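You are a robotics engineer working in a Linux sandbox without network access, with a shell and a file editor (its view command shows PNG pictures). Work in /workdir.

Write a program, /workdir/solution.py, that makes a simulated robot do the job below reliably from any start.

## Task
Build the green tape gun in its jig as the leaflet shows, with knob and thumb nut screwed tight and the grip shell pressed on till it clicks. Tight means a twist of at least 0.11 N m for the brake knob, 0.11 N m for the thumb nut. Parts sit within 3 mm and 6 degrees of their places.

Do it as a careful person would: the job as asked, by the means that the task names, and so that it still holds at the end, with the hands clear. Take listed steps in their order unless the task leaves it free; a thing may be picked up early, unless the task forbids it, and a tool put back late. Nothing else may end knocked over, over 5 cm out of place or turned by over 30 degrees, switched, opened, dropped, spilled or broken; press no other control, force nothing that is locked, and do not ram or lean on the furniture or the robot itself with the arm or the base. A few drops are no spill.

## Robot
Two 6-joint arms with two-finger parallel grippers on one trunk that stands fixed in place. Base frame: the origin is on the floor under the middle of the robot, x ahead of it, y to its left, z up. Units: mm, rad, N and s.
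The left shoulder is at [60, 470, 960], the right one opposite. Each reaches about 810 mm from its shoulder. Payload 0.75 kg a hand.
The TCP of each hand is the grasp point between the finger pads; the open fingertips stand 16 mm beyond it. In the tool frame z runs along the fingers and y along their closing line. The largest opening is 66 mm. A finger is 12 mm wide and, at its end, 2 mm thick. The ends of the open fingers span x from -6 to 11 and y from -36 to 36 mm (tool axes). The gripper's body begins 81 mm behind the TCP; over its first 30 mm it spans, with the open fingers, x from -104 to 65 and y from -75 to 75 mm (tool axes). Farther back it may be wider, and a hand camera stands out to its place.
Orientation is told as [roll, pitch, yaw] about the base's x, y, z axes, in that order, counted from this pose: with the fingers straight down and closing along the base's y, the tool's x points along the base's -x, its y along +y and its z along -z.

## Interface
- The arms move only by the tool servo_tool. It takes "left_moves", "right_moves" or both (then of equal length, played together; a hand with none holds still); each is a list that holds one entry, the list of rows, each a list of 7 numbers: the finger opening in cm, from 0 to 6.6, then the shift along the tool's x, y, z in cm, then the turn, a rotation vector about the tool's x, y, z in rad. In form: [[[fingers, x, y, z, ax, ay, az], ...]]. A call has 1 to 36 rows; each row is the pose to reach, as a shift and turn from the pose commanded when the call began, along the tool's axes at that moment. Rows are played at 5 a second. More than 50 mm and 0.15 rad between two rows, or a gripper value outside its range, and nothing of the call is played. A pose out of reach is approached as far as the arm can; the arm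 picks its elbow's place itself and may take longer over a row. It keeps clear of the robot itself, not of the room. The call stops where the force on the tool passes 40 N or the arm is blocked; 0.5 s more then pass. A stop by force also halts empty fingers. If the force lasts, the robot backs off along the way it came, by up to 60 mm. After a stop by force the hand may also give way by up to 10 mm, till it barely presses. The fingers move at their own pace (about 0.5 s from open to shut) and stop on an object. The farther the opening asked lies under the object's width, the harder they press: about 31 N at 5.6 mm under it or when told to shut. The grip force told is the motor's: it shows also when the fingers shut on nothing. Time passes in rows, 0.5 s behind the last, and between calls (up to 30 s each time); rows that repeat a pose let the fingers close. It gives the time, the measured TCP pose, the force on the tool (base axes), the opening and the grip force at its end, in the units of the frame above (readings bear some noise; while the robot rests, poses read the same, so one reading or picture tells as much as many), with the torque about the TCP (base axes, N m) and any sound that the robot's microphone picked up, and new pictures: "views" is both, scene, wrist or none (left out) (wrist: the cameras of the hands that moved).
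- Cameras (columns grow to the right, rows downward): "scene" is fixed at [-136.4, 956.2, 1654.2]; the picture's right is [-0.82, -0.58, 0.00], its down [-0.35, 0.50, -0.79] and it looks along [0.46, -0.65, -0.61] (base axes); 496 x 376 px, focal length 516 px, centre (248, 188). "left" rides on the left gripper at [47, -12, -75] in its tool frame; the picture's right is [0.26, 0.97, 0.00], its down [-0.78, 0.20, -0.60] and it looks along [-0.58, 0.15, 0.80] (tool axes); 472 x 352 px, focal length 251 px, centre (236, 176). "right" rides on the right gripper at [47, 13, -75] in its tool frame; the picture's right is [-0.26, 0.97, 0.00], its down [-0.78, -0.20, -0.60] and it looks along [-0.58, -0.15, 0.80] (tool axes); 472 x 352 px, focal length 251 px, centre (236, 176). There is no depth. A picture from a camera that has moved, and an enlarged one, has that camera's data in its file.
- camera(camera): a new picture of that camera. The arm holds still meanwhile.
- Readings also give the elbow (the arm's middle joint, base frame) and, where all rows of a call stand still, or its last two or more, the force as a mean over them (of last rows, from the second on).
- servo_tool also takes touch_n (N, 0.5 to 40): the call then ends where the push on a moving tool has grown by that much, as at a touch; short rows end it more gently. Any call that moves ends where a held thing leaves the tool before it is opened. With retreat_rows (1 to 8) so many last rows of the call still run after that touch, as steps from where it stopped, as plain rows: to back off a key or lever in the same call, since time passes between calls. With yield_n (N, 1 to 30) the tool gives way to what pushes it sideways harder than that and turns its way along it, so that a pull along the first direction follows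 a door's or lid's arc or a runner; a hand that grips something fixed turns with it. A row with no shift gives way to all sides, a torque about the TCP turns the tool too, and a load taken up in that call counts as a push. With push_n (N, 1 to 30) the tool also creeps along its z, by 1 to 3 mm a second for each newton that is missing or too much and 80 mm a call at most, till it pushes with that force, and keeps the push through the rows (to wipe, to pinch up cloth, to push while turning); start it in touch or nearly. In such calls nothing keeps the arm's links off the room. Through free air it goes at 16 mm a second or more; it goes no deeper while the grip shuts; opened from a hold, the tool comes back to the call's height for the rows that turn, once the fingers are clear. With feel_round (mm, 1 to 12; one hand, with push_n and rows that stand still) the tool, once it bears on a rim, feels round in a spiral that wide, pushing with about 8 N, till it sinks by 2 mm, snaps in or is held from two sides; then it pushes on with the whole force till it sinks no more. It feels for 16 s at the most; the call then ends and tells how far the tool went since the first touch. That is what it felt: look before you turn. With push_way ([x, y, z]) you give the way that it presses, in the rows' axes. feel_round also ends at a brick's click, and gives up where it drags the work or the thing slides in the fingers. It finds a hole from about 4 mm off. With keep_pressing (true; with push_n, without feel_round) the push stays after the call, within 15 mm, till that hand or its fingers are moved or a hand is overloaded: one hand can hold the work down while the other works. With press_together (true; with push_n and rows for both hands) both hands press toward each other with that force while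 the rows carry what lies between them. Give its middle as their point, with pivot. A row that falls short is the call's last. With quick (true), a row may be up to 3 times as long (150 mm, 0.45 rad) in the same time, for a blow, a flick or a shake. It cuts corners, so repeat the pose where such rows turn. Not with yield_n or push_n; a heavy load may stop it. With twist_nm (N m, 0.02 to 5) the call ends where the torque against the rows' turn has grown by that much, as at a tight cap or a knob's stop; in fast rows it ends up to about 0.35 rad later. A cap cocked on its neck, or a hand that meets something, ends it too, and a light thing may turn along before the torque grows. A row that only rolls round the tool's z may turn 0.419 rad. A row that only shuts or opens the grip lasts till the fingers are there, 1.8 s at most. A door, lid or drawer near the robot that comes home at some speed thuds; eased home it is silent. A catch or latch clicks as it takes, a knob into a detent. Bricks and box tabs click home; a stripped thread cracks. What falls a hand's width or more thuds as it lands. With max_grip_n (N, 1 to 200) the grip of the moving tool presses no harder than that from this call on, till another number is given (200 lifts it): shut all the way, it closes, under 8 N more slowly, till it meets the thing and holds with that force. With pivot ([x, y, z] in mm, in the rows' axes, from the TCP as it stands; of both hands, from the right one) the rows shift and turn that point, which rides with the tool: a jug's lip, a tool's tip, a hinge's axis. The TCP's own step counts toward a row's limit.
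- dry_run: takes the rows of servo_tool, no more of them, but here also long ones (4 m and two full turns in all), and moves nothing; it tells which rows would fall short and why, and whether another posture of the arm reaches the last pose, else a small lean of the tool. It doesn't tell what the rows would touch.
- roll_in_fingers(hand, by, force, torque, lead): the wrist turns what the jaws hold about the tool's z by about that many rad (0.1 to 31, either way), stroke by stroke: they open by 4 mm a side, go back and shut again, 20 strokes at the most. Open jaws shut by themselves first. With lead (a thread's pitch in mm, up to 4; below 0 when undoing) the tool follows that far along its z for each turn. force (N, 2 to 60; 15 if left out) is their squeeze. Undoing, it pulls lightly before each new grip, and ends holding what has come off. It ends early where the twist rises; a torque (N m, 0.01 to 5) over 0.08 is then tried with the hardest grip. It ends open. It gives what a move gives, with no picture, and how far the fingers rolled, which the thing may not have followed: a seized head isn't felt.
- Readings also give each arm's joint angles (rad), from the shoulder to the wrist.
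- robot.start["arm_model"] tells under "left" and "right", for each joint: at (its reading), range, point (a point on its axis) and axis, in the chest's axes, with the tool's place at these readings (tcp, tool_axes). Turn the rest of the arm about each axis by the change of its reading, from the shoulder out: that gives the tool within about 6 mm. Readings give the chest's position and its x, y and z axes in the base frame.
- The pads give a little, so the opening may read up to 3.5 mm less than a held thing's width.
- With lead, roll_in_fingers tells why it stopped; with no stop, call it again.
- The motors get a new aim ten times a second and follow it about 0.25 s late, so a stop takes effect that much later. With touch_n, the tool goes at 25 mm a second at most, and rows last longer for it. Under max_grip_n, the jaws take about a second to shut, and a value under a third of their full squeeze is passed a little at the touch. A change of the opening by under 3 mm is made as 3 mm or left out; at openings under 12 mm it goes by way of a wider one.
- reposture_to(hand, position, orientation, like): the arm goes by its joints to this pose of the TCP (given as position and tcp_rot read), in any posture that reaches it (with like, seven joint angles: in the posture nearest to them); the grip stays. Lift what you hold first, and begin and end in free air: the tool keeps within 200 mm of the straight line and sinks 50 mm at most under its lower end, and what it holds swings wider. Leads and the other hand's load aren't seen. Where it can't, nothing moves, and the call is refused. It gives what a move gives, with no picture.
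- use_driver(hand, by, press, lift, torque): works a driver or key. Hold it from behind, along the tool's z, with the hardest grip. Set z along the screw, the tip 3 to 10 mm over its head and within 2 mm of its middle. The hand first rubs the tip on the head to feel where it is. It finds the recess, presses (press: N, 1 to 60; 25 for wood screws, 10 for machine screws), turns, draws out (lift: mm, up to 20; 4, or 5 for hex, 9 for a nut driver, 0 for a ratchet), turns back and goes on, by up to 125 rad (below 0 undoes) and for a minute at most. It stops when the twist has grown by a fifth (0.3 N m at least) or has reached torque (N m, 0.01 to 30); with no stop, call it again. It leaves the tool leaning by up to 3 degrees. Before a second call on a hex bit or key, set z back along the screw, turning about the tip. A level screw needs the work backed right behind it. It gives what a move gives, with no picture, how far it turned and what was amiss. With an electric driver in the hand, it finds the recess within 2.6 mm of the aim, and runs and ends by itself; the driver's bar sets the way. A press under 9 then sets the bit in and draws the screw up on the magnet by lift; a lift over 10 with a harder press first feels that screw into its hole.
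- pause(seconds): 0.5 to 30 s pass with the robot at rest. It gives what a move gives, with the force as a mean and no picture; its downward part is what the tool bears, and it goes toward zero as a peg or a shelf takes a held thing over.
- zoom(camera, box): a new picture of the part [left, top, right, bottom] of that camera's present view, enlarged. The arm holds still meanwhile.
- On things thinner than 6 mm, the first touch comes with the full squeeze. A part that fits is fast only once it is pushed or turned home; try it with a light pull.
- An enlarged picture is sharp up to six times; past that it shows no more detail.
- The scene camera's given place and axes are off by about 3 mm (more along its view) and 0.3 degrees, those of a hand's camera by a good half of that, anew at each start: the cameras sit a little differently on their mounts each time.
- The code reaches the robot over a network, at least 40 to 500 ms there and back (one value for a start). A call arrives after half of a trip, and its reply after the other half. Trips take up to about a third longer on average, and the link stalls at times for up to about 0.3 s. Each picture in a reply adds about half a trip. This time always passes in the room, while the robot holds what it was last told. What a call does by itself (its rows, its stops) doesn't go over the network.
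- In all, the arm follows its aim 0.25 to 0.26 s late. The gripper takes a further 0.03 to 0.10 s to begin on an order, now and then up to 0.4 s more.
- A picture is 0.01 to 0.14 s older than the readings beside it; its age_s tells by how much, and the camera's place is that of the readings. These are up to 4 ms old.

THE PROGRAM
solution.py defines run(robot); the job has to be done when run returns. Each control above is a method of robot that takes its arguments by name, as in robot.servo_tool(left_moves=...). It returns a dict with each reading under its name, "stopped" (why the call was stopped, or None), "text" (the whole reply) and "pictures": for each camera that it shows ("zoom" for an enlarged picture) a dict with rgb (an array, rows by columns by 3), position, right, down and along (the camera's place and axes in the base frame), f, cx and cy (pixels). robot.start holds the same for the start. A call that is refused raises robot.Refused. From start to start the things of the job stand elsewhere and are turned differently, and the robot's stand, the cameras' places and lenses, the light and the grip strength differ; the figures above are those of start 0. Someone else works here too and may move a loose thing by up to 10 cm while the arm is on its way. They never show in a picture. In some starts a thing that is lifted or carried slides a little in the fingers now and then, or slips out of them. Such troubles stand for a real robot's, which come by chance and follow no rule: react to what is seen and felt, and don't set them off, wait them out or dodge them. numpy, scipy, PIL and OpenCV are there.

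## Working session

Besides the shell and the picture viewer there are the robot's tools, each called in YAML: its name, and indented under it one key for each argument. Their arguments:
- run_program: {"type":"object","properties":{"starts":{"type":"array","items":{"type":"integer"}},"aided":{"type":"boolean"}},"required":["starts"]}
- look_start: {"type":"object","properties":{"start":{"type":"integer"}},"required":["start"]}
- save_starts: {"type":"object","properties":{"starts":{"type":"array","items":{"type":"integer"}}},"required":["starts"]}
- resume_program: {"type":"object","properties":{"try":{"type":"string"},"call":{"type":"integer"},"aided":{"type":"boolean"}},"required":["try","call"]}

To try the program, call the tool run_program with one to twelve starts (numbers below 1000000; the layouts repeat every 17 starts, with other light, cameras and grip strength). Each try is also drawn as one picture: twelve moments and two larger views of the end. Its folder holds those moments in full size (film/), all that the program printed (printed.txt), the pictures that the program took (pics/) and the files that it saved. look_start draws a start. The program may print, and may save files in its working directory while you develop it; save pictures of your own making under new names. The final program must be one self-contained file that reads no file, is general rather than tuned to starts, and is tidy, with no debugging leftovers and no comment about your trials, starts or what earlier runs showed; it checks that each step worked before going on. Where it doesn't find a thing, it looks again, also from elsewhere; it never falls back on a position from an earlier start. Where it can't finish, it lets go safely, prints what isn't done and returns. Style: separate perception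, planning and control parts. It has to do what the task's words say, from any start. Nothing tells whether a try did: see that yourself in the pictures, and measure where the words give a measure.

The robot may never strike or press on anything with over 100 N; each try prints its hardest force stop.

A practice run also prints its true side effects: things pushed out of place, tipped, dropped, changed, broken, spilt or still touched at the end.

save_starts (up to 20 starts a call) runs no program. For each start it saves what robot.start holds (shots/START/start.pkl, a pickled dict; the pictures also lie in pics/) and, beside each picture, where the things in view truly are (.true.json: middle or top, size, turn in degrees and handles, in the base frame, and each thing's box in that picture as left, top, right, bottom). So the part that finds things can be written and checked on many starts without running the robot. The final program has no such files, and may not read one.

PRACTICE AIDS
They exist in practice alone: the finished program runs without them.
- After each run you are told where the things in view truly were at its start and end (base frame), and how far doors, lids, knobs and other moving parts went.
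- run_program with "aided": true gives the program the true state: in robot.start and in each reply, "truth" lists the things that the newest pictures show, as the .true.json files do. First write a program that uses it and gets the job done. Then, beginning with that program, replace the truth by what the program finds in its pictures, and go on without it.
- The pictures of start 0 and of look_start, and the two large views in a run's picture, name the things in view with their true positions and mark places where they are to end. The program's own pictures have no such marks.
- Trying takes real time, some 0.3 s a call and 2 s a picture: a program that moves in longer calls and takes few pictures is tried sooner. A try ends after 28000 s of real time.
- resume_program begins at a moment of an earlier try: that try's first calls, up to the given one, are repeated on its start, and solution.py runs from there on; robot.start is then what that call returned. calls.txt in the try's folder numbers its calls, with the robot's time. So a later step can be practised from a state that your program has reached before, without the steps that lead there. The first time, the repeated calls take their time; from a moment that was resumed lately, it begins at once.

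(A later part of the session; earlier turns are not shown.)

View /workdir/tmp/m.png

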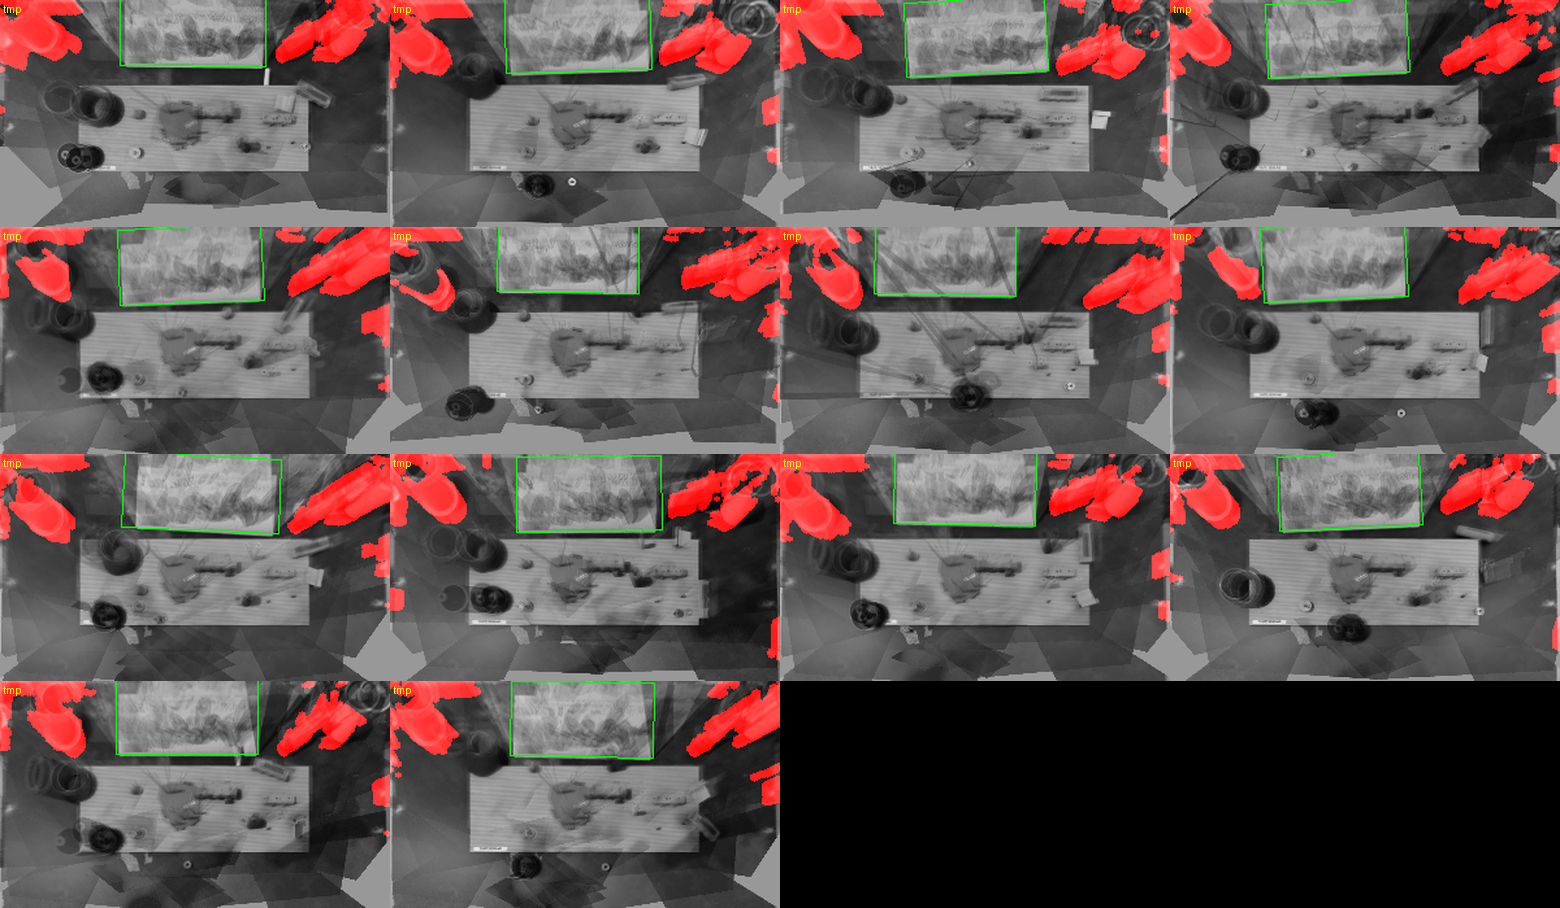

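```bash
cd /workdir && ls -la . src dev && wc -l src/*.py
```

```text
.:
total 56
drwxr-xr-x  9 agent agent 4096 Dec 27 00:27 .
drwxr-xr-x 22 root  root  4096 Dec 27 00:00 ..
-rw-r--r--  1 agent agent  250 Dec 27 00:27 build.py
drwxr-xr-x  3 agent agent 4096 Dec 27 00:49 dev
-rw-r--r--  1 agent agent 1338 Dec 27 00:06 kin0.py
-rw-r--r--  1 agent agent  759 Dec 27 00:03 mont.py
drwxr-xr-x  2 agent agent 4096 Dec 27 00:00 pics
drwxr-xr-x 23 agent agent 4096 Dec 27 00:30 runs
drwxr-xr-x 19 agent agent 4096 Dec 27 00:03 shots
-rw-r--r--  1 agent agent 2074 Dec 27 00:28 solution.py
drwxr-xr-x  2 agent agent 4096 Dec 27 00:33 src
drwxr-xr-x  3 agent agent 4096 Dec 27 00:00 start0
drwxr-xr-x  2 agent agent 4096 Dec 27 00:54 tmp

dev:
total 147736
drwxr-xr-x 3 agent agent      4096 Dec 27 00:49 .
drwxr-xr-x 9 agent agent      4096 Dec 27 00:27 ..
drwxr-xr-x 2 agent agent      4096 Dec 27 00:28 __pycache__
-rw-r--r-- 1 agent agent      3232 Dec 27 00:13 ba.py
-rw-r--r-- 1 agent agent      1660 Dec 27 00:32 c1.py
-rw-r--r-- 1 agent agent      1483 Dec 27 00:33 c2.py
-rw-r--r-- 1 agent agent      2095 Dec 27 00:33 c3.py
-rw-r--r-- 1 agent agent       848 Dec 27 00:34 c4.py
-rw-r--r-- 1 agent agent      1157 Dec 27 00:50 c5.py
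-rw-r--r-- 1 agent agent       870 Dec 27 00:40 c6.py
-rw-r--r-- 1 agent agent      1449 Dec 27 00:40 c7.py
-rw-r--r-- 1 agent agent       898 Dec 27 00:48 c8.py
-rw-r--r-- 1 agent agent      1390 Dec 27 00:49 c9.py
-rw-r--r-- 1 agent agent    152768 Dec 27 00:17 cams.pkl
-rw-r--r-- 1 agent agent   2854889 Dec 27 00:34 colours.pkl
-rw-r--r-- 1 agent agent      2186 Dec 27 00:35 data.py
-rw-r--r-- 1 agent agent      1897 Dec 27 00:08 dv.py
-rw-r--r-- 1 agent agent       796 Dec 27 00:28 harness.py
-rw-r--r-- 1 agent agent      2106 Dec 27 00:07 k.py
-rw-r--r-- 1 agent agent     23306 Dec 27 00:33 labels.pkl
-rw-r--r-- 1 agent agent      1508 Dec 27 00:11 ld.py
-rw-r--r-- 1 agent agent      4073 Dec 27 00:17 par.json
-rw-r--r-- 1 agent agent      9012 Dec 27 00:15 pm.py
-rw-r--r-- 1 agent agent       844 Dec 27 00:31 sag.py
-rw-r--r-- 1 agent agent     55959 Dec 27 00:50 sol.py
-rw-r--r-- 1 agent agent 148061183 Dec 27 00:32 survey.pkl
-rw-r--r-- 1 agent agent       794 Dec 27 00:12 t1.py
-rw-r--r-- 1 agent agent      1102 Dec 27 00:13 t2.py
-rw-r--r-- 1 agent agent      1358 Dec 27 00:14 t3.py
-rw-r--r-- 1 agent agent       574 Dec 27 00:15 t4.py
-rw-r--r-- 1 agent agent      1227 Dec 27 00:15 t5.py
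-rw-r--r-- 1 agent agent      2179 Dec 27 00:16 t6.py
-rw-r--r-- 1 agent agent      1963 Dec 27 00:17 t7.py
-rw-r--r-- 1 agent agent      1629 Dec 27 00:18 t8.py

src:
total 72
drwxr-xr-x 2 agent agent  4096 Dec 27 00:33 .
drwxr-xr-x 9 agent agent  4096 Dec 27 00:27 ..
-rw-r--r-- 1 agent agent   399 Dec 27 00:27 00_header.py
-rw-r--r-- 1 agent agent  6323 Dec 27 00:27 10_geometry.py
-rw-r--r-- 1 agent agent  7251 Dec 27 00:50 20_shapes.py
-rw-r--r-- 1 agent agent  7273 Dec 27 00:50 25_models.py
-rw-r--r-- 1 agent agent 15415 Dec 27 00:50 30_fit.py
-rw-r--r-- 1 agent agent 15267 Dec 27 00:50 35_search.py
-rw-r--r-- 1 agent agent  4030 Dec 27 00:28 40_calibration.py
   14 src/00_header.py
  172 src/10_geometry.py
  154 src/20_shapes.py
  143 src/25_models.py
  307 src/30_fit.py
  286 src/35_search.py
   84 src/40_calibration.py
 1160 total
```

```bash
cd /workdir && cat src/00_header.py src/10_geometry.py src/20_shapes.py
```

```text
"""Builds the green tape gun in its jig.

Lengths are in mm.  Everything is planned in the work frame, whose origin is
the middle of the board's top.  The file has five parts: geometry, shapes,
perception, planning and control, followed by the job itself.
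"""

import itertools

import cv2
import numpy as np
from scipy.ndimage import gaussian_filter1d
from scipy.spatial.transform import Rotation

# ======================================================================
# Geometry: rigid transforms (4 x 4, mm) and the arms' kinematics
# ======================================================================

UP = np.array([0.0, 0.0, 1.0])
TOOL_DOWN = np.diag([-1.0, 1.0, -1.0])


def rigid(rotation=None, shift=None):
    pose = np.eye(4)
    if rotation is not None:
        pose[:3, :3] = rotation
    if shift is not None:
        pose[:3, 3] = shift
    return pose


def inverse(pose):
    return rigid(pose[:3, :3].T, -pose[:3, :3].T @ pose[:3, 3])


def grid(*axes):
    """Every combination of the values, one to a row."""
    return np.stack(np.meshgrid(*axes, indexing="ij"), -1).reshape(-1, len(axes))


def apply(pose, points):
    return np.asarray(points, float) @ pose[:3, :3].T + pose[:3, 3]


def shifted(pose, shift):
    """The pose, or stack of poses, moved along the outer axes."""
    moved = np.array(pose)
    moved[..., :3, 3] += shift
    return moved


def unit(vectors):
    vectors = np.asarray(vectors, float)
    return vectors / (np.linalg.norm(vectors, axis=-1, keepdims=True) + 1e-12)


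def rotation(vector):
    return cv2.Rodrigues(np.asarray(vector, float))[0]


def rotation_vector(matrix):
    return Rotation.from_matrix(matrix[:3, :3]).as_rotvec()


def rot_x(degrees):
    return rotation([np.radians(degrees), 0, 0])


def rot_y(degrees):
    return rotation([0, np.radians(degrees), 0])


def rot_z(degrees):
    return rotation([0, 0, np.radians(degrees)])


def rotation_between(a, b):
    """The smallest rotation that takes direction a to direction b."""
    a, b = unit(a), unit(b)
    axis = np.cross(a, b)
    if np.linalg.norm(axis) < 1e-9:
        axis = np.cross(a, [0.6, 0.48, 0.64])
    return rotation(unit(axis) * np.arccos(np.clip(a @ b, -1, 1)))


def angle_between(a, b):
    return np.degrees(np.arccos(np.clip(unit(a) @ unit(b), -1, 1)))


def nudged(pose, twist):
    """The pose shifted by twist[:3] and turned about its origin by twist[3:]."""
    return rigid(rotation(twist[3:]) @ pose[:3, :3], pose[:3, 3] + twist[:3])


def difference(pose, origin):
    """The twist with which nudged() takes origin to pose."""
    turn = rotation_vector(pose[:3, :3] @ origin[:3, :3].T)
    return np.concatenate([pose[:3, 3] - origin[:3, 3], turn])


def gap(pose, other):
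    """Distance (mm) and angle (degrees) between two poses."""
    twist = difference(pose, other)
    return np.linalg.norm(twist[:3]), np.degrees(np.linalg.norm(twist[3:]))


def blend(first, last, share):
    return nudged(first, share * difference(last, first))


def tool_rotation(heading, lean, roll=0.0):
    """Fingers down, leaned towards the heading, then rolled (degrees)."""
    return rot_z(heading) @ rot_y(-lean) @ TOOL_DOWN @ rot_z(roll)


def spin(axis, angles):
    """A stack of poses turned about the x (0), y (1) or z (2) axis."""
    angles = np.asarray(angles, float)
    poses = np.tile(np.eye(4), angles.shape + (1, 1))
    i, j = (axis + 1) % 3, (axis + 2) % 3
    poses[..., i, i] = poses[..., j, j] = np.cos(angles)
    poses[..., j, i] = np.sin(angles)
    poses[..., i, j] = -np.sin(angles)
    return poses


class Linkage:
    """One arm's nominal kinematics in the base frame; works on stacks too."""

    UPPER, FORE, HAND = 305.94, 300.0, 199.7
    CRANK = np.arctan2(60.0, 300.0)
    MOVING = [0, 1, 3, 4, 5, 6]

    def __init__(self, side, start):
        model = start["arm_model"][side]
        self.shoulder = np.array(start["chest position"]) + model["point"][1]
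        self.low, self.high = np.array(model["range"])[self.MOVING].T
        self.signs = np.array([-1, 1, 1, -1, 1, -1]) if side == "left" else np.ones(6)

    def links(self, joints):
        """Frames at the elbow, at the wrist (before it bends) and at the TCP."""
        a = np.moveaxis(np.asarray(joints) * self.signs, -1, 0)
        upper = rigid(None, self.shoulder) @ spin(2, a[0]) @ spin(1, a[1] + self.CRANK)
        elbow = upper @ rigid(None, UP * self.UPPER) @ spin(1, a[2] - self.CRANK)
        wrist = elbow @ rigid(None, UP * self.FORE) @ spin(2, a[3])
        return elbow, wrist, wrist @ spin(1, a[4]) @ spin(2, a[5]) @ rigid(None, UP * self.HAND)

    def forward(self, joints):
        return self.links(joints)[2]

    def solve(self, poses):
        """Joints for the poses, elbow up; NaN where they are out of reach."""
        wrist = poses[..., :3, 3] - poses[..., :3, 2] * self.HAND - self.shoulder
        span = np.linalg.norm(wrist, axis=-1)
        span = np.where((span < self.UPPER + self.FORE) & (span > 100), span, np.nan)
        yaw = np.arctan2(wrist[..., 1], wrist[..., 0])
        slope = np.arccos(wrist[..., 2] / span)
        spare = (self.UPPER ** 2 - self.FORE ** 2) / span
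        upper = slope - np.arccos((span + spare) / (2 * self.UPPER)) - self.CRANK
        fore = slope + np.arccos((span - spare) / (2 * self.FORE))
        turn = spin(1, -fore) @ spin(2, -yaw) @ poses
        return np.stack([yaw, upper, fore - upper,
                         np.arctan2(turn[..., 1, 2], turn[..., 0, 2]),
                         np.arccos(np.clip(turn[..., 2, 2], -1, 1)),
                         np.arctan2(turn[..., 2, 1], -turn[..., 2, 0])], -1) * self.signs

    def room(self, joints):
        """Radians left to a limit, a straight elbow or a straight wrist."""
        low = np.maximum(self.low, [-np.inf, -np.inf, self.CRANK + 0.16, -np.inf, 0.1, -np.inf])
        return np.nan_to_num(np.minimum(joints - low, self.high - joints).min(-1), nan=-1.0)

    def loads(self, joints):
        """Levers (m) of the elbow, wrist and hand about each joint that gravity loads."""
        elbow, wrist, tool = self.links(joints)
        hinge = elbow[..., :3, 1]
        moment = np.cross(UP, tool[..., :3, 2]) * self.HAND / 1000
        fore = (np.cross(UP, elbow[..., :3, 2]) * hinge).sum(-1) * self.FORE / 1000
        upper = (np.cross(UP, elbow[..., :3, 3] - self.shoulder) * hinge).sum(-1) / 1000
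        hand = (moment * hinge).sum(-1)
        roll = (moment * wrist[..., :3, 2]).sum(-1) * self.signs[3]
        bend = (moment * wrist[..., :3, 1]).sum(-1)
        none = np.zeros_like(upper)
        return np.stack([none, 1.4 * upper + fore + 0.4 * hand, fore + 0.4 * hand,
                         0.4 * roll, 0.4 * bend, none], -1)


# ======================================================================
# Shapes: solids, meshes and the models of everything in the job
# ======================================================================


COLOUR_NAMES = ("open", "wood", "blue", "plate", "steel", "green", "black", "red", "card",
                "felt", "rubber", "white", "yellow", "brass", "finger", "hole", "paper")


class Solid:
    """Rings of equally many corners, joined into a closed surface."""

    def __init__(self, rings, colours, drawn=True):
        self.rings = np.array(rings, float)
        bands = len(self.rings) + 1
        self.colours = [colours] * bands if isinstance(colours, str) else colours
        self.drawn = drawn

    def moved(self, pose):
        return Solid(apply(pose, self.rings), self.colours, self.drawn)


def circle(radius, centre=(0, 0), sides=24):
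    turn = np.arange(sides) * 2 * np.pi / sides
    return np.c_[np.cos(turn), np.sin(turn)] * radius + centre


def rectangle(length, width, centre=(0, 0), degrees=0.0):
    corners = np.array([[1, 1], [-1, 1], [-1, -1], [1, -1]]) * [length, width] / 2
    return corners @ rot_z(degrees)[:2, :2].T + centre


def rounded(outline, radii, steps=4):
    """A polygon with its corners replaced by arcs."""
    outline = np.asarray(outline, float)
    points = []
    for i, radius in enumerate(np.broadcast_to(radii, len(outline))):
        corner = outline[i]
        if radius == 0:
            points.append(corner)
            continue
        back = unit(outline[i - 1] - corner)
        ahead = unit(outline[(i + 1) % len(outline)] - corner)
        half = np.arccos(back @ ahead) / 2
        centre = corner + unit(back + ahead) * radius / np.sin(half)
        first = corner + back * radius / np.tan(half) - centre
        last = corner + ahead * radius / np.tan(half) - centre
        for share in np.linspace(0, 1, steps + 1):
            points.append(centre + radius * unit(first + share * (last - first)))
    return np.array(points)


def level(outline, z):
    return np.c_[outline, np.full(len(outline), float(z))]


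def prism(outline, bottom, top, colour, drawn=True):
    """An anticlockwise outline, extruded along z."""
    return Solid([level(outline, bottom), level(outline, top)], colour, drawn)


def lathe(profile, colours, centre=(0, 0), sides=24, drawn=True):
    """A profile of (radius, z) points, from the underside round to the top."""
    return Solid([level(circle(r, centre, sides), z) for r, z in profile], colours, drawn)


def decal(outline, z, colour, facing=1):
    """A flat mark on a face: a hole, a label or an inlay."""
    return Solid([level(outline[::facing], z + 0.05 * facing)], colour)


class Mesh:
    """Triangles for occlusion and colour, and points along every edge."""

    CREASE = np.cos(np.radians(38))

    def __init__(self, solids, spacing=1.5):
        corners, triangles, colours, edges, normals, sides = [], [], [], [], [], []
        for solid in solids:
            self._add(solid, corners, triangles, colours, edges, normals, sides)
        self.corners = np.array(corners)
        self.triangles = np.array(triangles)
        self.colours = np.array([COLOUR_NAMES.index(c) for c in colours])
        self.edges = np.array(edges, int).reshape(-1, 2)
        spans = np.diff(self.corners[self.edges], axis=1)[:, 0]
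        counts = np.ceil(np.linalg.norm(spans, axis=1) / spacing - 1e-6).astype(int)
        self.edge_of = np.repeat(np.arange(len(counts)), counts)
        share = (np.arange(counts.sum()) - (np.cumsum(counts) - counts)[self.edge_of] + 0.5) / counts[self.edge_of]
        self.points = (self.corners[self.edges[self.edge_of, 0]]
                       + spans[self.edge_of] * share[:, None])
        self.spacing = spacing
        self.directions = unit(spans)
        self.tangents = self.directions[self.edge_of]
        self.normals = np.array(normals).reshape(-1, 2, 3)
        self.creased = (self.normals[:, 0] * self.normals[:, 1]).sum(1) < self.CREASE
        self.creased |= np.array([first != second for first, second in sides], bool)
        low, high = self.corners.min(0), self.corners.max(0)
        self.centre, self.radius = (low + high) / 2, np.linalg.norm(high - low) / 2

    def edges_facing(self, eye):
        """Indices of the points on outlines and on creases that face the eye."""
        sight = unit(eye - self.corners[self.edges[:, 0]])
        facing = (self.normals * sight[:, None]).sum(2)
        shown = (facing[:, 0] * facing[:, 1] < 0) | (self.creased & (facing.min(1) > 0.08))
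        shown &= np.abs((self.directions * sight).sum(1)) < 0.97
        return np.flatnonzero(shown[self.edge_of])

    def surface(self, spacing):
        """Points spread over the faces, with their normals and colours."""
        a, b, c = self.corners[self.triangles].transpose(1, 0, 2)
        normals = np.cross(b - a, c - a)
        areas = np.cumsum(np.linalg.norm(normals, axis=1)) / 2
        faces = np.searchsorted(areas, np.arange(0.5, areas[-1] / spacing ** 2) * spacing ** 2)
        u, v = (np.arange(len(faces))[:, None] * [0.7548777, 0.5698403] % 1).T[:, :, None]
        points = a[faces] + np.sqrt(u) * ((b - a)[faces] + v * (c - b)[faces])
        return points, unit(normals[faces]), self.colours[faces]

    @staticmethod
    def _add(solid, corners, triangles, colours, edges, normals, sides):
        rings = solid.rings
        count, size = rings.shape[:2]
        index = len(corners) + np.arange(count * size).reshape(count, size)
        after = np.roll(index, -1, axis=1)
        corners.extend(rings.reshape(-1, 3))
        following = np.roll(rings, -1, axis=1)
        caps = unit(np.cross(rings, following).sum(1))
        faces = unit(np.cross(following[1:] - rings[:-1], rings[1:] - following[:-1]))
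        below = -caps[0] if count > 1 else caps[0]
        faces = np.concatenate([np.tile(below, (1, size, 1)), faces, np.tile(caps[-1], (1, size, 1))])
        for ring, colour, order in ((-1, solid.colours[-1], 1), (0, solid.colours[0], -1))[:count]:
            if colour != "open":
                corners.append(rings[ring].mean(0))
                triangles.extend((len(corners) - 1, *(a, b)[::order])
                                 for a, b in zip(index[ring], after[ring]))
                colours.extend([colour] * size)
        for k, i in itertools.product(range(count), range(size)):
            band = k + 1 < count
            if band:
                triangles.append((index[k, i], after[k, i], after[k + 1, i]))
                triangles.append((index[k, i], after[k + 1, i], index[k + 1, i]))
                colours.extend([solid.colours[k + 1]] * 2)
            if not solid.drawn:
                continue
            pair = (solid.colours[k], solid.colours[k + 1]) if count > 1 else (solid.colours[0], "open")
            if count == 1 or "open" not in pair:
                edges.append((index[k, i], after[k, i]))
                normals.append((faces[k, i], faces[k + 1, i]))
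                sides.append(pair)
            if band:
                edges.append((index[k, i], index[k + 1, i]))
                normals.append((faces[k + 1, i - 1], faces[k + 1, i]))
                sides.append((solid.colours[k + 1],) * 2)
```

```bash
cd /workdir && cat src/25_models.py src/40_calibration.py
```

```text
BOARD = (260.0, 700.0, 14.0)
BOARD_TOP = 754.0
PLATE = 3.0
POST_TOP = 55.0
POST_HEADING = 118.0
AXLE = np.array([45.6, 75.5])
MIDDLE_POST = np.array([-32.7, 25.3])
SQUARE_POST = MIDDLE_POST + 35.0 * rot_z(POST_HEADING)[:2, 0]
GUIDE_POST = MIDDLE_POST - 35.0 * rot_z(POST_HEADING)[:2, 0]
HANDLE = rigid(rot_z(-90), [41.9, -72.9, 27.0])


def handle_outline():
    along = np.r_[-55.8, np.linspace(-49, 49, 22), 55.8]
    front = np.c_[along, -15.5 - 1.23 * np.cos(2 * np.pi * (along - 2.0) / 27.7)]
    t = np.linspace(-1, 1, 9)
    back = np.c_[-55.8 * t, 17.0 - 1.1 * t - 2.0 * t ** 2]
    radii = np.zeros(len(front) + len(back))
    radii[[0, len(front) - 1, len(front), -1]] = 2.7
    return rounded(np.r_[front, back], radii, 2)


def post(centre, radius, shoulder, tip, top):
    return lathe([(radius, PLATE), (radius, shoulder), (tip, shoulder + 0.01),
                  (tip, top - 1.5), (tip - 1, top)], "steel", centre, 16)


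def frame_solids():
    plate = [(78.4, 67.5), (66.4, 101.6), (31.3, 107.5), (-60.7, 67.6),
             (-52.5, 17.2), (-22.6, -20.7), (61.5, -20.7)]
    peg = [(3, 0), (3, 5), (2, 6)]
    return [prism(rounded(plate, 7.6), 0, PLATE, "plate"),
            post(AXLE, 4, 66.2, 3, 78), post(MIDDLE_POST, 4, POST_TOP, 3, 74.4),
            post(GUIDE_POST, 3, POST_TOP, 2, 61.5),
            prism(rectangle(6.4, 6.4, SQUARE_POST, POST_HEADING), PLATE, POST_TOP, "steel"),
            lathe([(2, POST_TOP), (2, 60), (1, 61.5)], "steel", SQUARE_POST, 16),
            prism(rectangle(31.7, 9, (41.6, -11.6)), PLATE, 27.3, "plate"),
            decal(rectangle(36, 9, (11.6, 11.3), POST_HEADING), PLATE, "paper"),
            prism(handle_outline(), -13.8, 0, "green").moved(HANDLE),
            lathe(peg, "green", (34, 0), 12).moved(HANDLE),
            lathe(peg, "green", (-34, 0), 12).moved(HANDLE)]


def board_solids():
    blocks = [(29.6, 7.7, (74.5, 22.5), 78.9, 5.4), (29.6, 7.7, (-16.5, 91.7), 23.5, 5.4),
              (29.6, 7.7, (-61.2, 41.8), 98.9, 5.4), (29.6, 7.7, (-41.2, -4.5), 128.2, 5.4),
              (30, 15.3, (37.7, -103), 0, 11.7), (8, 15.3, (18.7, -103), 0, 20.5),
              (8, 15.3, (63, -103), 0, 20.5), (6, 6, (-45, -300), 0, 13),
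              (40, 7.5, (25.6, -237), 0, 7.3), (40, 7.5, (25.6, -273), 0, 7.3)]
    pegs = [(2.8, (-60, -225)), (3.8, (-60, -160)), (3.6, (-75, 175))]
    return ([prism(rectangle(*BOARD[:2]), -BOARD[2], 0, "wood"), decal(rectangle(12, 100, (-119, 288)), 0, "paper")]
            + [prism(rectangle(*block[:4]), 0, block[4], "blue") for block in blocks]
            + [lathe([(radius, 0), (radius, 13)], "blue", centre, 12) for radius, centre in pegs])


def bores(outline, height):
    return [decal(outline, height, "hole"), decal(outline, 0, "hole", -1)]


def part_solids():
    """Each part as it sits in the gun, with its origin under the middle of its bore."""
    hub = [(44, 0), (44, 2), (35, 2.01), (35, 48.5), (32, 48.51), (32, 2.5), (11, 2.51), (11, 61)]
    roll = [(38.1, 0), (41.2, 0), (51, 0), (51, 48), (41.2, 48), (38.1, 48), (38.1, 0)]
    return {
        "washer": [lathe([(17, 0), (17, 4)], "felt", sides=32)] + bores(circle(4.7), 4),
        "hub": [lathe(hub, "black", sides=48), decal(circle(4.4), 61, "hole")],
        "roll": [lathe(roll, ["open", "card", "red", "red", "red", "card", "card", "open"], sides=48)],
        "knob": [lathe([(14.6, 0), (14.6, 14), (12.5, 16)], "green", sides=32),
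                 decal(circle(3.5), 0, "hole", -1)],
        "guide": [lathe([(7, 0), (7, 51.5)], "white")] + bores(circle(3.4), 51.5),
        "rubber": [lathe([(14.3, 0), (15, 0.8), (15, 50.7), (14.3, 51.5)], "rubber", sides=32)]
        + bores(circle(4.4), 51.5),
        "wiper": [prism(rectangle(13.8, 13.8), 0, 51.5, "yellow"),
                  prism(rectangle(37.1, 1.4, (25.45, 0)), 2, 49.5, "yellow")] + bores(rectangle(7.5, 7.5), 51.5),
        "cheek": [prism(rounded(rectangle(98, 28), 7), 0, 7, "green")] + bores(circle(3.3, sides=16), 7)
        + bores(circle(2.3, (35, 0), 16), 7) + bores(circle(2.3, (-35, 0), 16), 7),
        "nut": [lathe([(6.9, 0), (6.9, 2.8), (12, 2.81), (12, 12)], "brass")] + bores(circle(3.4), 12),
        "shell": [prism(handle_outline(), 0, 14.2, "green"), decal(rectangle(69.5, 15.7, (7.7, 0)), 14.2, "rubber")],
    }


FINGER_SECTIONS = [(-81, -20, 20, 8.5, 28), (-62, -22, 22, 7, 28), (-53, -28.5, 29.5, 6, 28),
                   (-46, -28, 27, 5.5, 27.5), (-35, -20.1, 18.4, 5.2, 24.8), (16, -1.4, 8.7, 0, 1)]
HAND_BOXES = [((-21, -75, -105), (22, 75, -81)), ((-36, -36, -142), (36, 36, -95)),
              ((-104, -40, -148), (-36, 40, -105)), ((-28, -28, -235), (28, 28, -140))]
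CAMERA_MOUNTS = {"left": rigid(rotation(np.radians([-31.14, -23.97, 72.45])), [47.2, -12.4, -74.6]),
                 "right": rigid(rotation(np.radians([-25.64, -33.36, 100.78])), [47.1, 12.6, -75.4])}


def finger_solids(opening):
    """Both fingers in the tool frame; only the tapering tips have trustworthy edges."""
    solids = []
    for side in (1, -1):
        rings = [level(np.array([[high, outer], [low, outer], [low, inner], [high, inner]])[::side]
                       * [1, side] + [0, side * opening / 2], z)
                 for z, low, high, inner, outer in FINGER_SECTIONS]
        solids += [Solid(rings[-2:], ["open", "finger", "finger"]), Solid(rings[:-1], "finger", False)]
    return solids


def hand_solids(opening):
    boxes = [prism(rectangle(*np.subtract(high, low)[:2], np.add(high, low)[:2] / 2), low[2], high[2], "finger", False)
             for low, high in HAND_BOXES]
    return finger_solids(opening) + boxes


FRAME_MESH = Mesh(frame_solids())
BOARD_MESH = Mesh(board_solids(), 2.0)


class Part:
    """A part's shape and looks, where it goes, and the turns that leave it the same."""

    def __init__(self, name, colour, seat, is_round=True, twins=()):
        self.name, self.colour, self.seat, self.round = name, colour, seat, is_round
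        self.mesh = Mesh(part_solids()[name], 1.0)
        self.height = np.ptp(self.mesh.corners[:, 2])
        middle = rigid(None, UP * self.mesh.centre[2])
        self.twins = [np.eye(4)] + [middle @ rigid(turn) @ inverse(middle) for turn in twins]
        points, normals, colours = self.mesh.surface(self.mesh.radius / 6)
        own = colours == COLOUR_NAMES.index(colour)
        self.patches, self.patch_normals = points[own], normals[own]
        self.patch_area = (self.mesh.radius / 6) ** 2


def seat_at(centre, z, heading=0.0):
    return rigid(rot_z(heading), [*centre, z])


FLIP = (rot_x(180),)
PARTS = {part.name: part for part in (
    Part("washer", "felt", seat_at(AXLE, PLATE), twins=FLIP),
    Part("hub", "black", seat_at(AXLE, PLATE + 4)),
    Part("roll", "red", seat_at(AXLE, PLATE + 6), twins=FLIP),
    Part("knob", "green", seat_at(AXLE, PLATE + 65)),
    Part("guide", "white", seat_at(GUIDE_POST, PLATE), twins=FLIP),
    Part("rubber", "rubber", seat_at(MIDDLE_POST, PLATE), twins=FLIP),
    Part("wiper", "yellow", seat_at(SQUARE_POST, PLATE, POST_HEADING), False, FLIP),
    Part("cheek", "green", seat_at(MIDDLE_POST, POST_TOP, POST_HEADING), False, (rot_z(180), rot_x(180), rot_y(180))),
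    Part("nut", "brass", seat_at(MIDDLE_POST, POST_TOP + 7)),
    Part("shell", "green", HANDLE, False))}


SIDES = ("left", "right")


class Calibration:
    """Where the hands truly are, learnt from what their cameras see of the work.

    The unknowns are the base's place and, for each arm, the joints' zeros,
    their bending under load and the place of the TCP.
    """

    ARM_SPREAD = np.r_[np.radians([1, 1, 1, 2, 2, 2]), np.radians([0, 1.5, 2, 6, 6, 0]), 1.5, 1.5, 1.5]
    SPREAD = np.r_[30, 30, 10, np.radians([0.3, 0.3, 3]), ARM_SPREAD, ARM_SPREAD]
    SCATTER = np.linalg.inv(certainty(1.0, 0.25))

    def __init__(self, start):
        self.linkages = {side: Linkage(side, start) for side in SIDES}
        self.mounts = {side: Placed(CAMERA_MOUNTS[side], certainty(1.5, 0.25)) for side in SIDES}
        self.anchor(rigid(None, [530.0, 0.0, BOARD_TOP]))

    def anchor(self, board):
        """Start afresh from a rough pose of the board in the base frame."""
        self.board = board
        self.values = np.zeros(len(self.SPREAD))
        self.covariance = np.eye(len(self.SPREAD))
        self.sightings = []

    def _unpack(self, side, values):
        values = (self.values if values is None else values) * self.SPREAD
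        own = values[6:].reshape(2, -1)[SIDES.index(side)]
        return inverse(nudged(self.board, values[:6])), own[:6], own[6:12], rigid(None, own[12:])

    @property
    def base(self):
        return self._unpack(SIDES[0], None)[0]

    def tool(self, side, joints, values=None):
        base, zeros, bending, tip = self._unpack(side, values)
        linkage = self.linkages[side]
        return base @ linkage.forward(joints + zeros + bending * linkage.loads(joints)) @ tip

    def joints(self, side, poses):
        """The readings at which the hand truly has these poses."""
        base, zeros, bending, tip = self._unpack(side, None)
        linkage = self.linkages[side]
        joints = linkage.solve(inverse(base) @ poses @ inverse(tip)) - zeros
        return joints - bending * linkage.loads(joints)

    def _slopes(self, side, joints):
        """Camera poses at the readings, and their twists by each unknown."""
        poses = np.array([self.tool(side, joints, self.values + step) @ self.mounts[side].pose
                          for step in np.r_[np.zeros((1, len(self.values))), 1e-3 * np.eye(len(self.values))]])
        turn = poses[1:, ..., :3, :3] @ np.swapaxes(poses[0, ..., :3, :3], -1, -2)
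        twists = np.concatenate([poses[1:, ..., :3, 3] - poses[0, ..., :3, 3], turn[..., [2, 0, 1], [1, 2, 0]]], -1)
        return poses[0], np.moveaxis(twists, 0, -1) / 1e-3

    def camera(self, side, joints):
        pose, slopes = self._slopes(side, joints)
        return Placed(pose, np.linalg.inv(slopes @ self.covariance @ slopes.T + 2 * self.SCATTER))

    def learn(self, side, joints, camera):
        """Take in a camera whose pose was fitted to the work."""
        seen = np.linalg.inv(camera.spread) - camera.prior + certainty(100, 30)
        pose = nudged(camera.pose, np.linalg.solve(seen, camera.prior @ difference(camera.pose, camera.expected)))
        self.sightings.append((side, joints, pose, np.linalg.inv(np.linalg.inv(seen) + self.SCATTER)))
        for _ in range(3 if len(self.sightings) < 12 else 1):
            self._solve()

    def _solve(self):
        normal, pull = np.eye(len(self.values)), -self.values
        for side in SIDES:
            own = [s[1:] for s in self.sightings if s[0] == side]
            if not own:
                continue
            poses, slopes = self._slopes(side, np.array([s[0] for s in own]))
            for (_, seen, weight), pose, slope in zip(own, poses, slopes):
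                miss = difference(seen, pose)
                expected = np.linalg.inv(np.linalg.inv(weight) + slope @ self.covariance @ slope.T)
                weight = weight / (1 + miss @ expected @ miss / 25)
                normal += slope.T @ weight @ slope
                pull = pull + slope.T @ weight @ miss
        self.covariance = np.linalg.inv(normal)
        self.values = self.values + self.covariance @ pull
```

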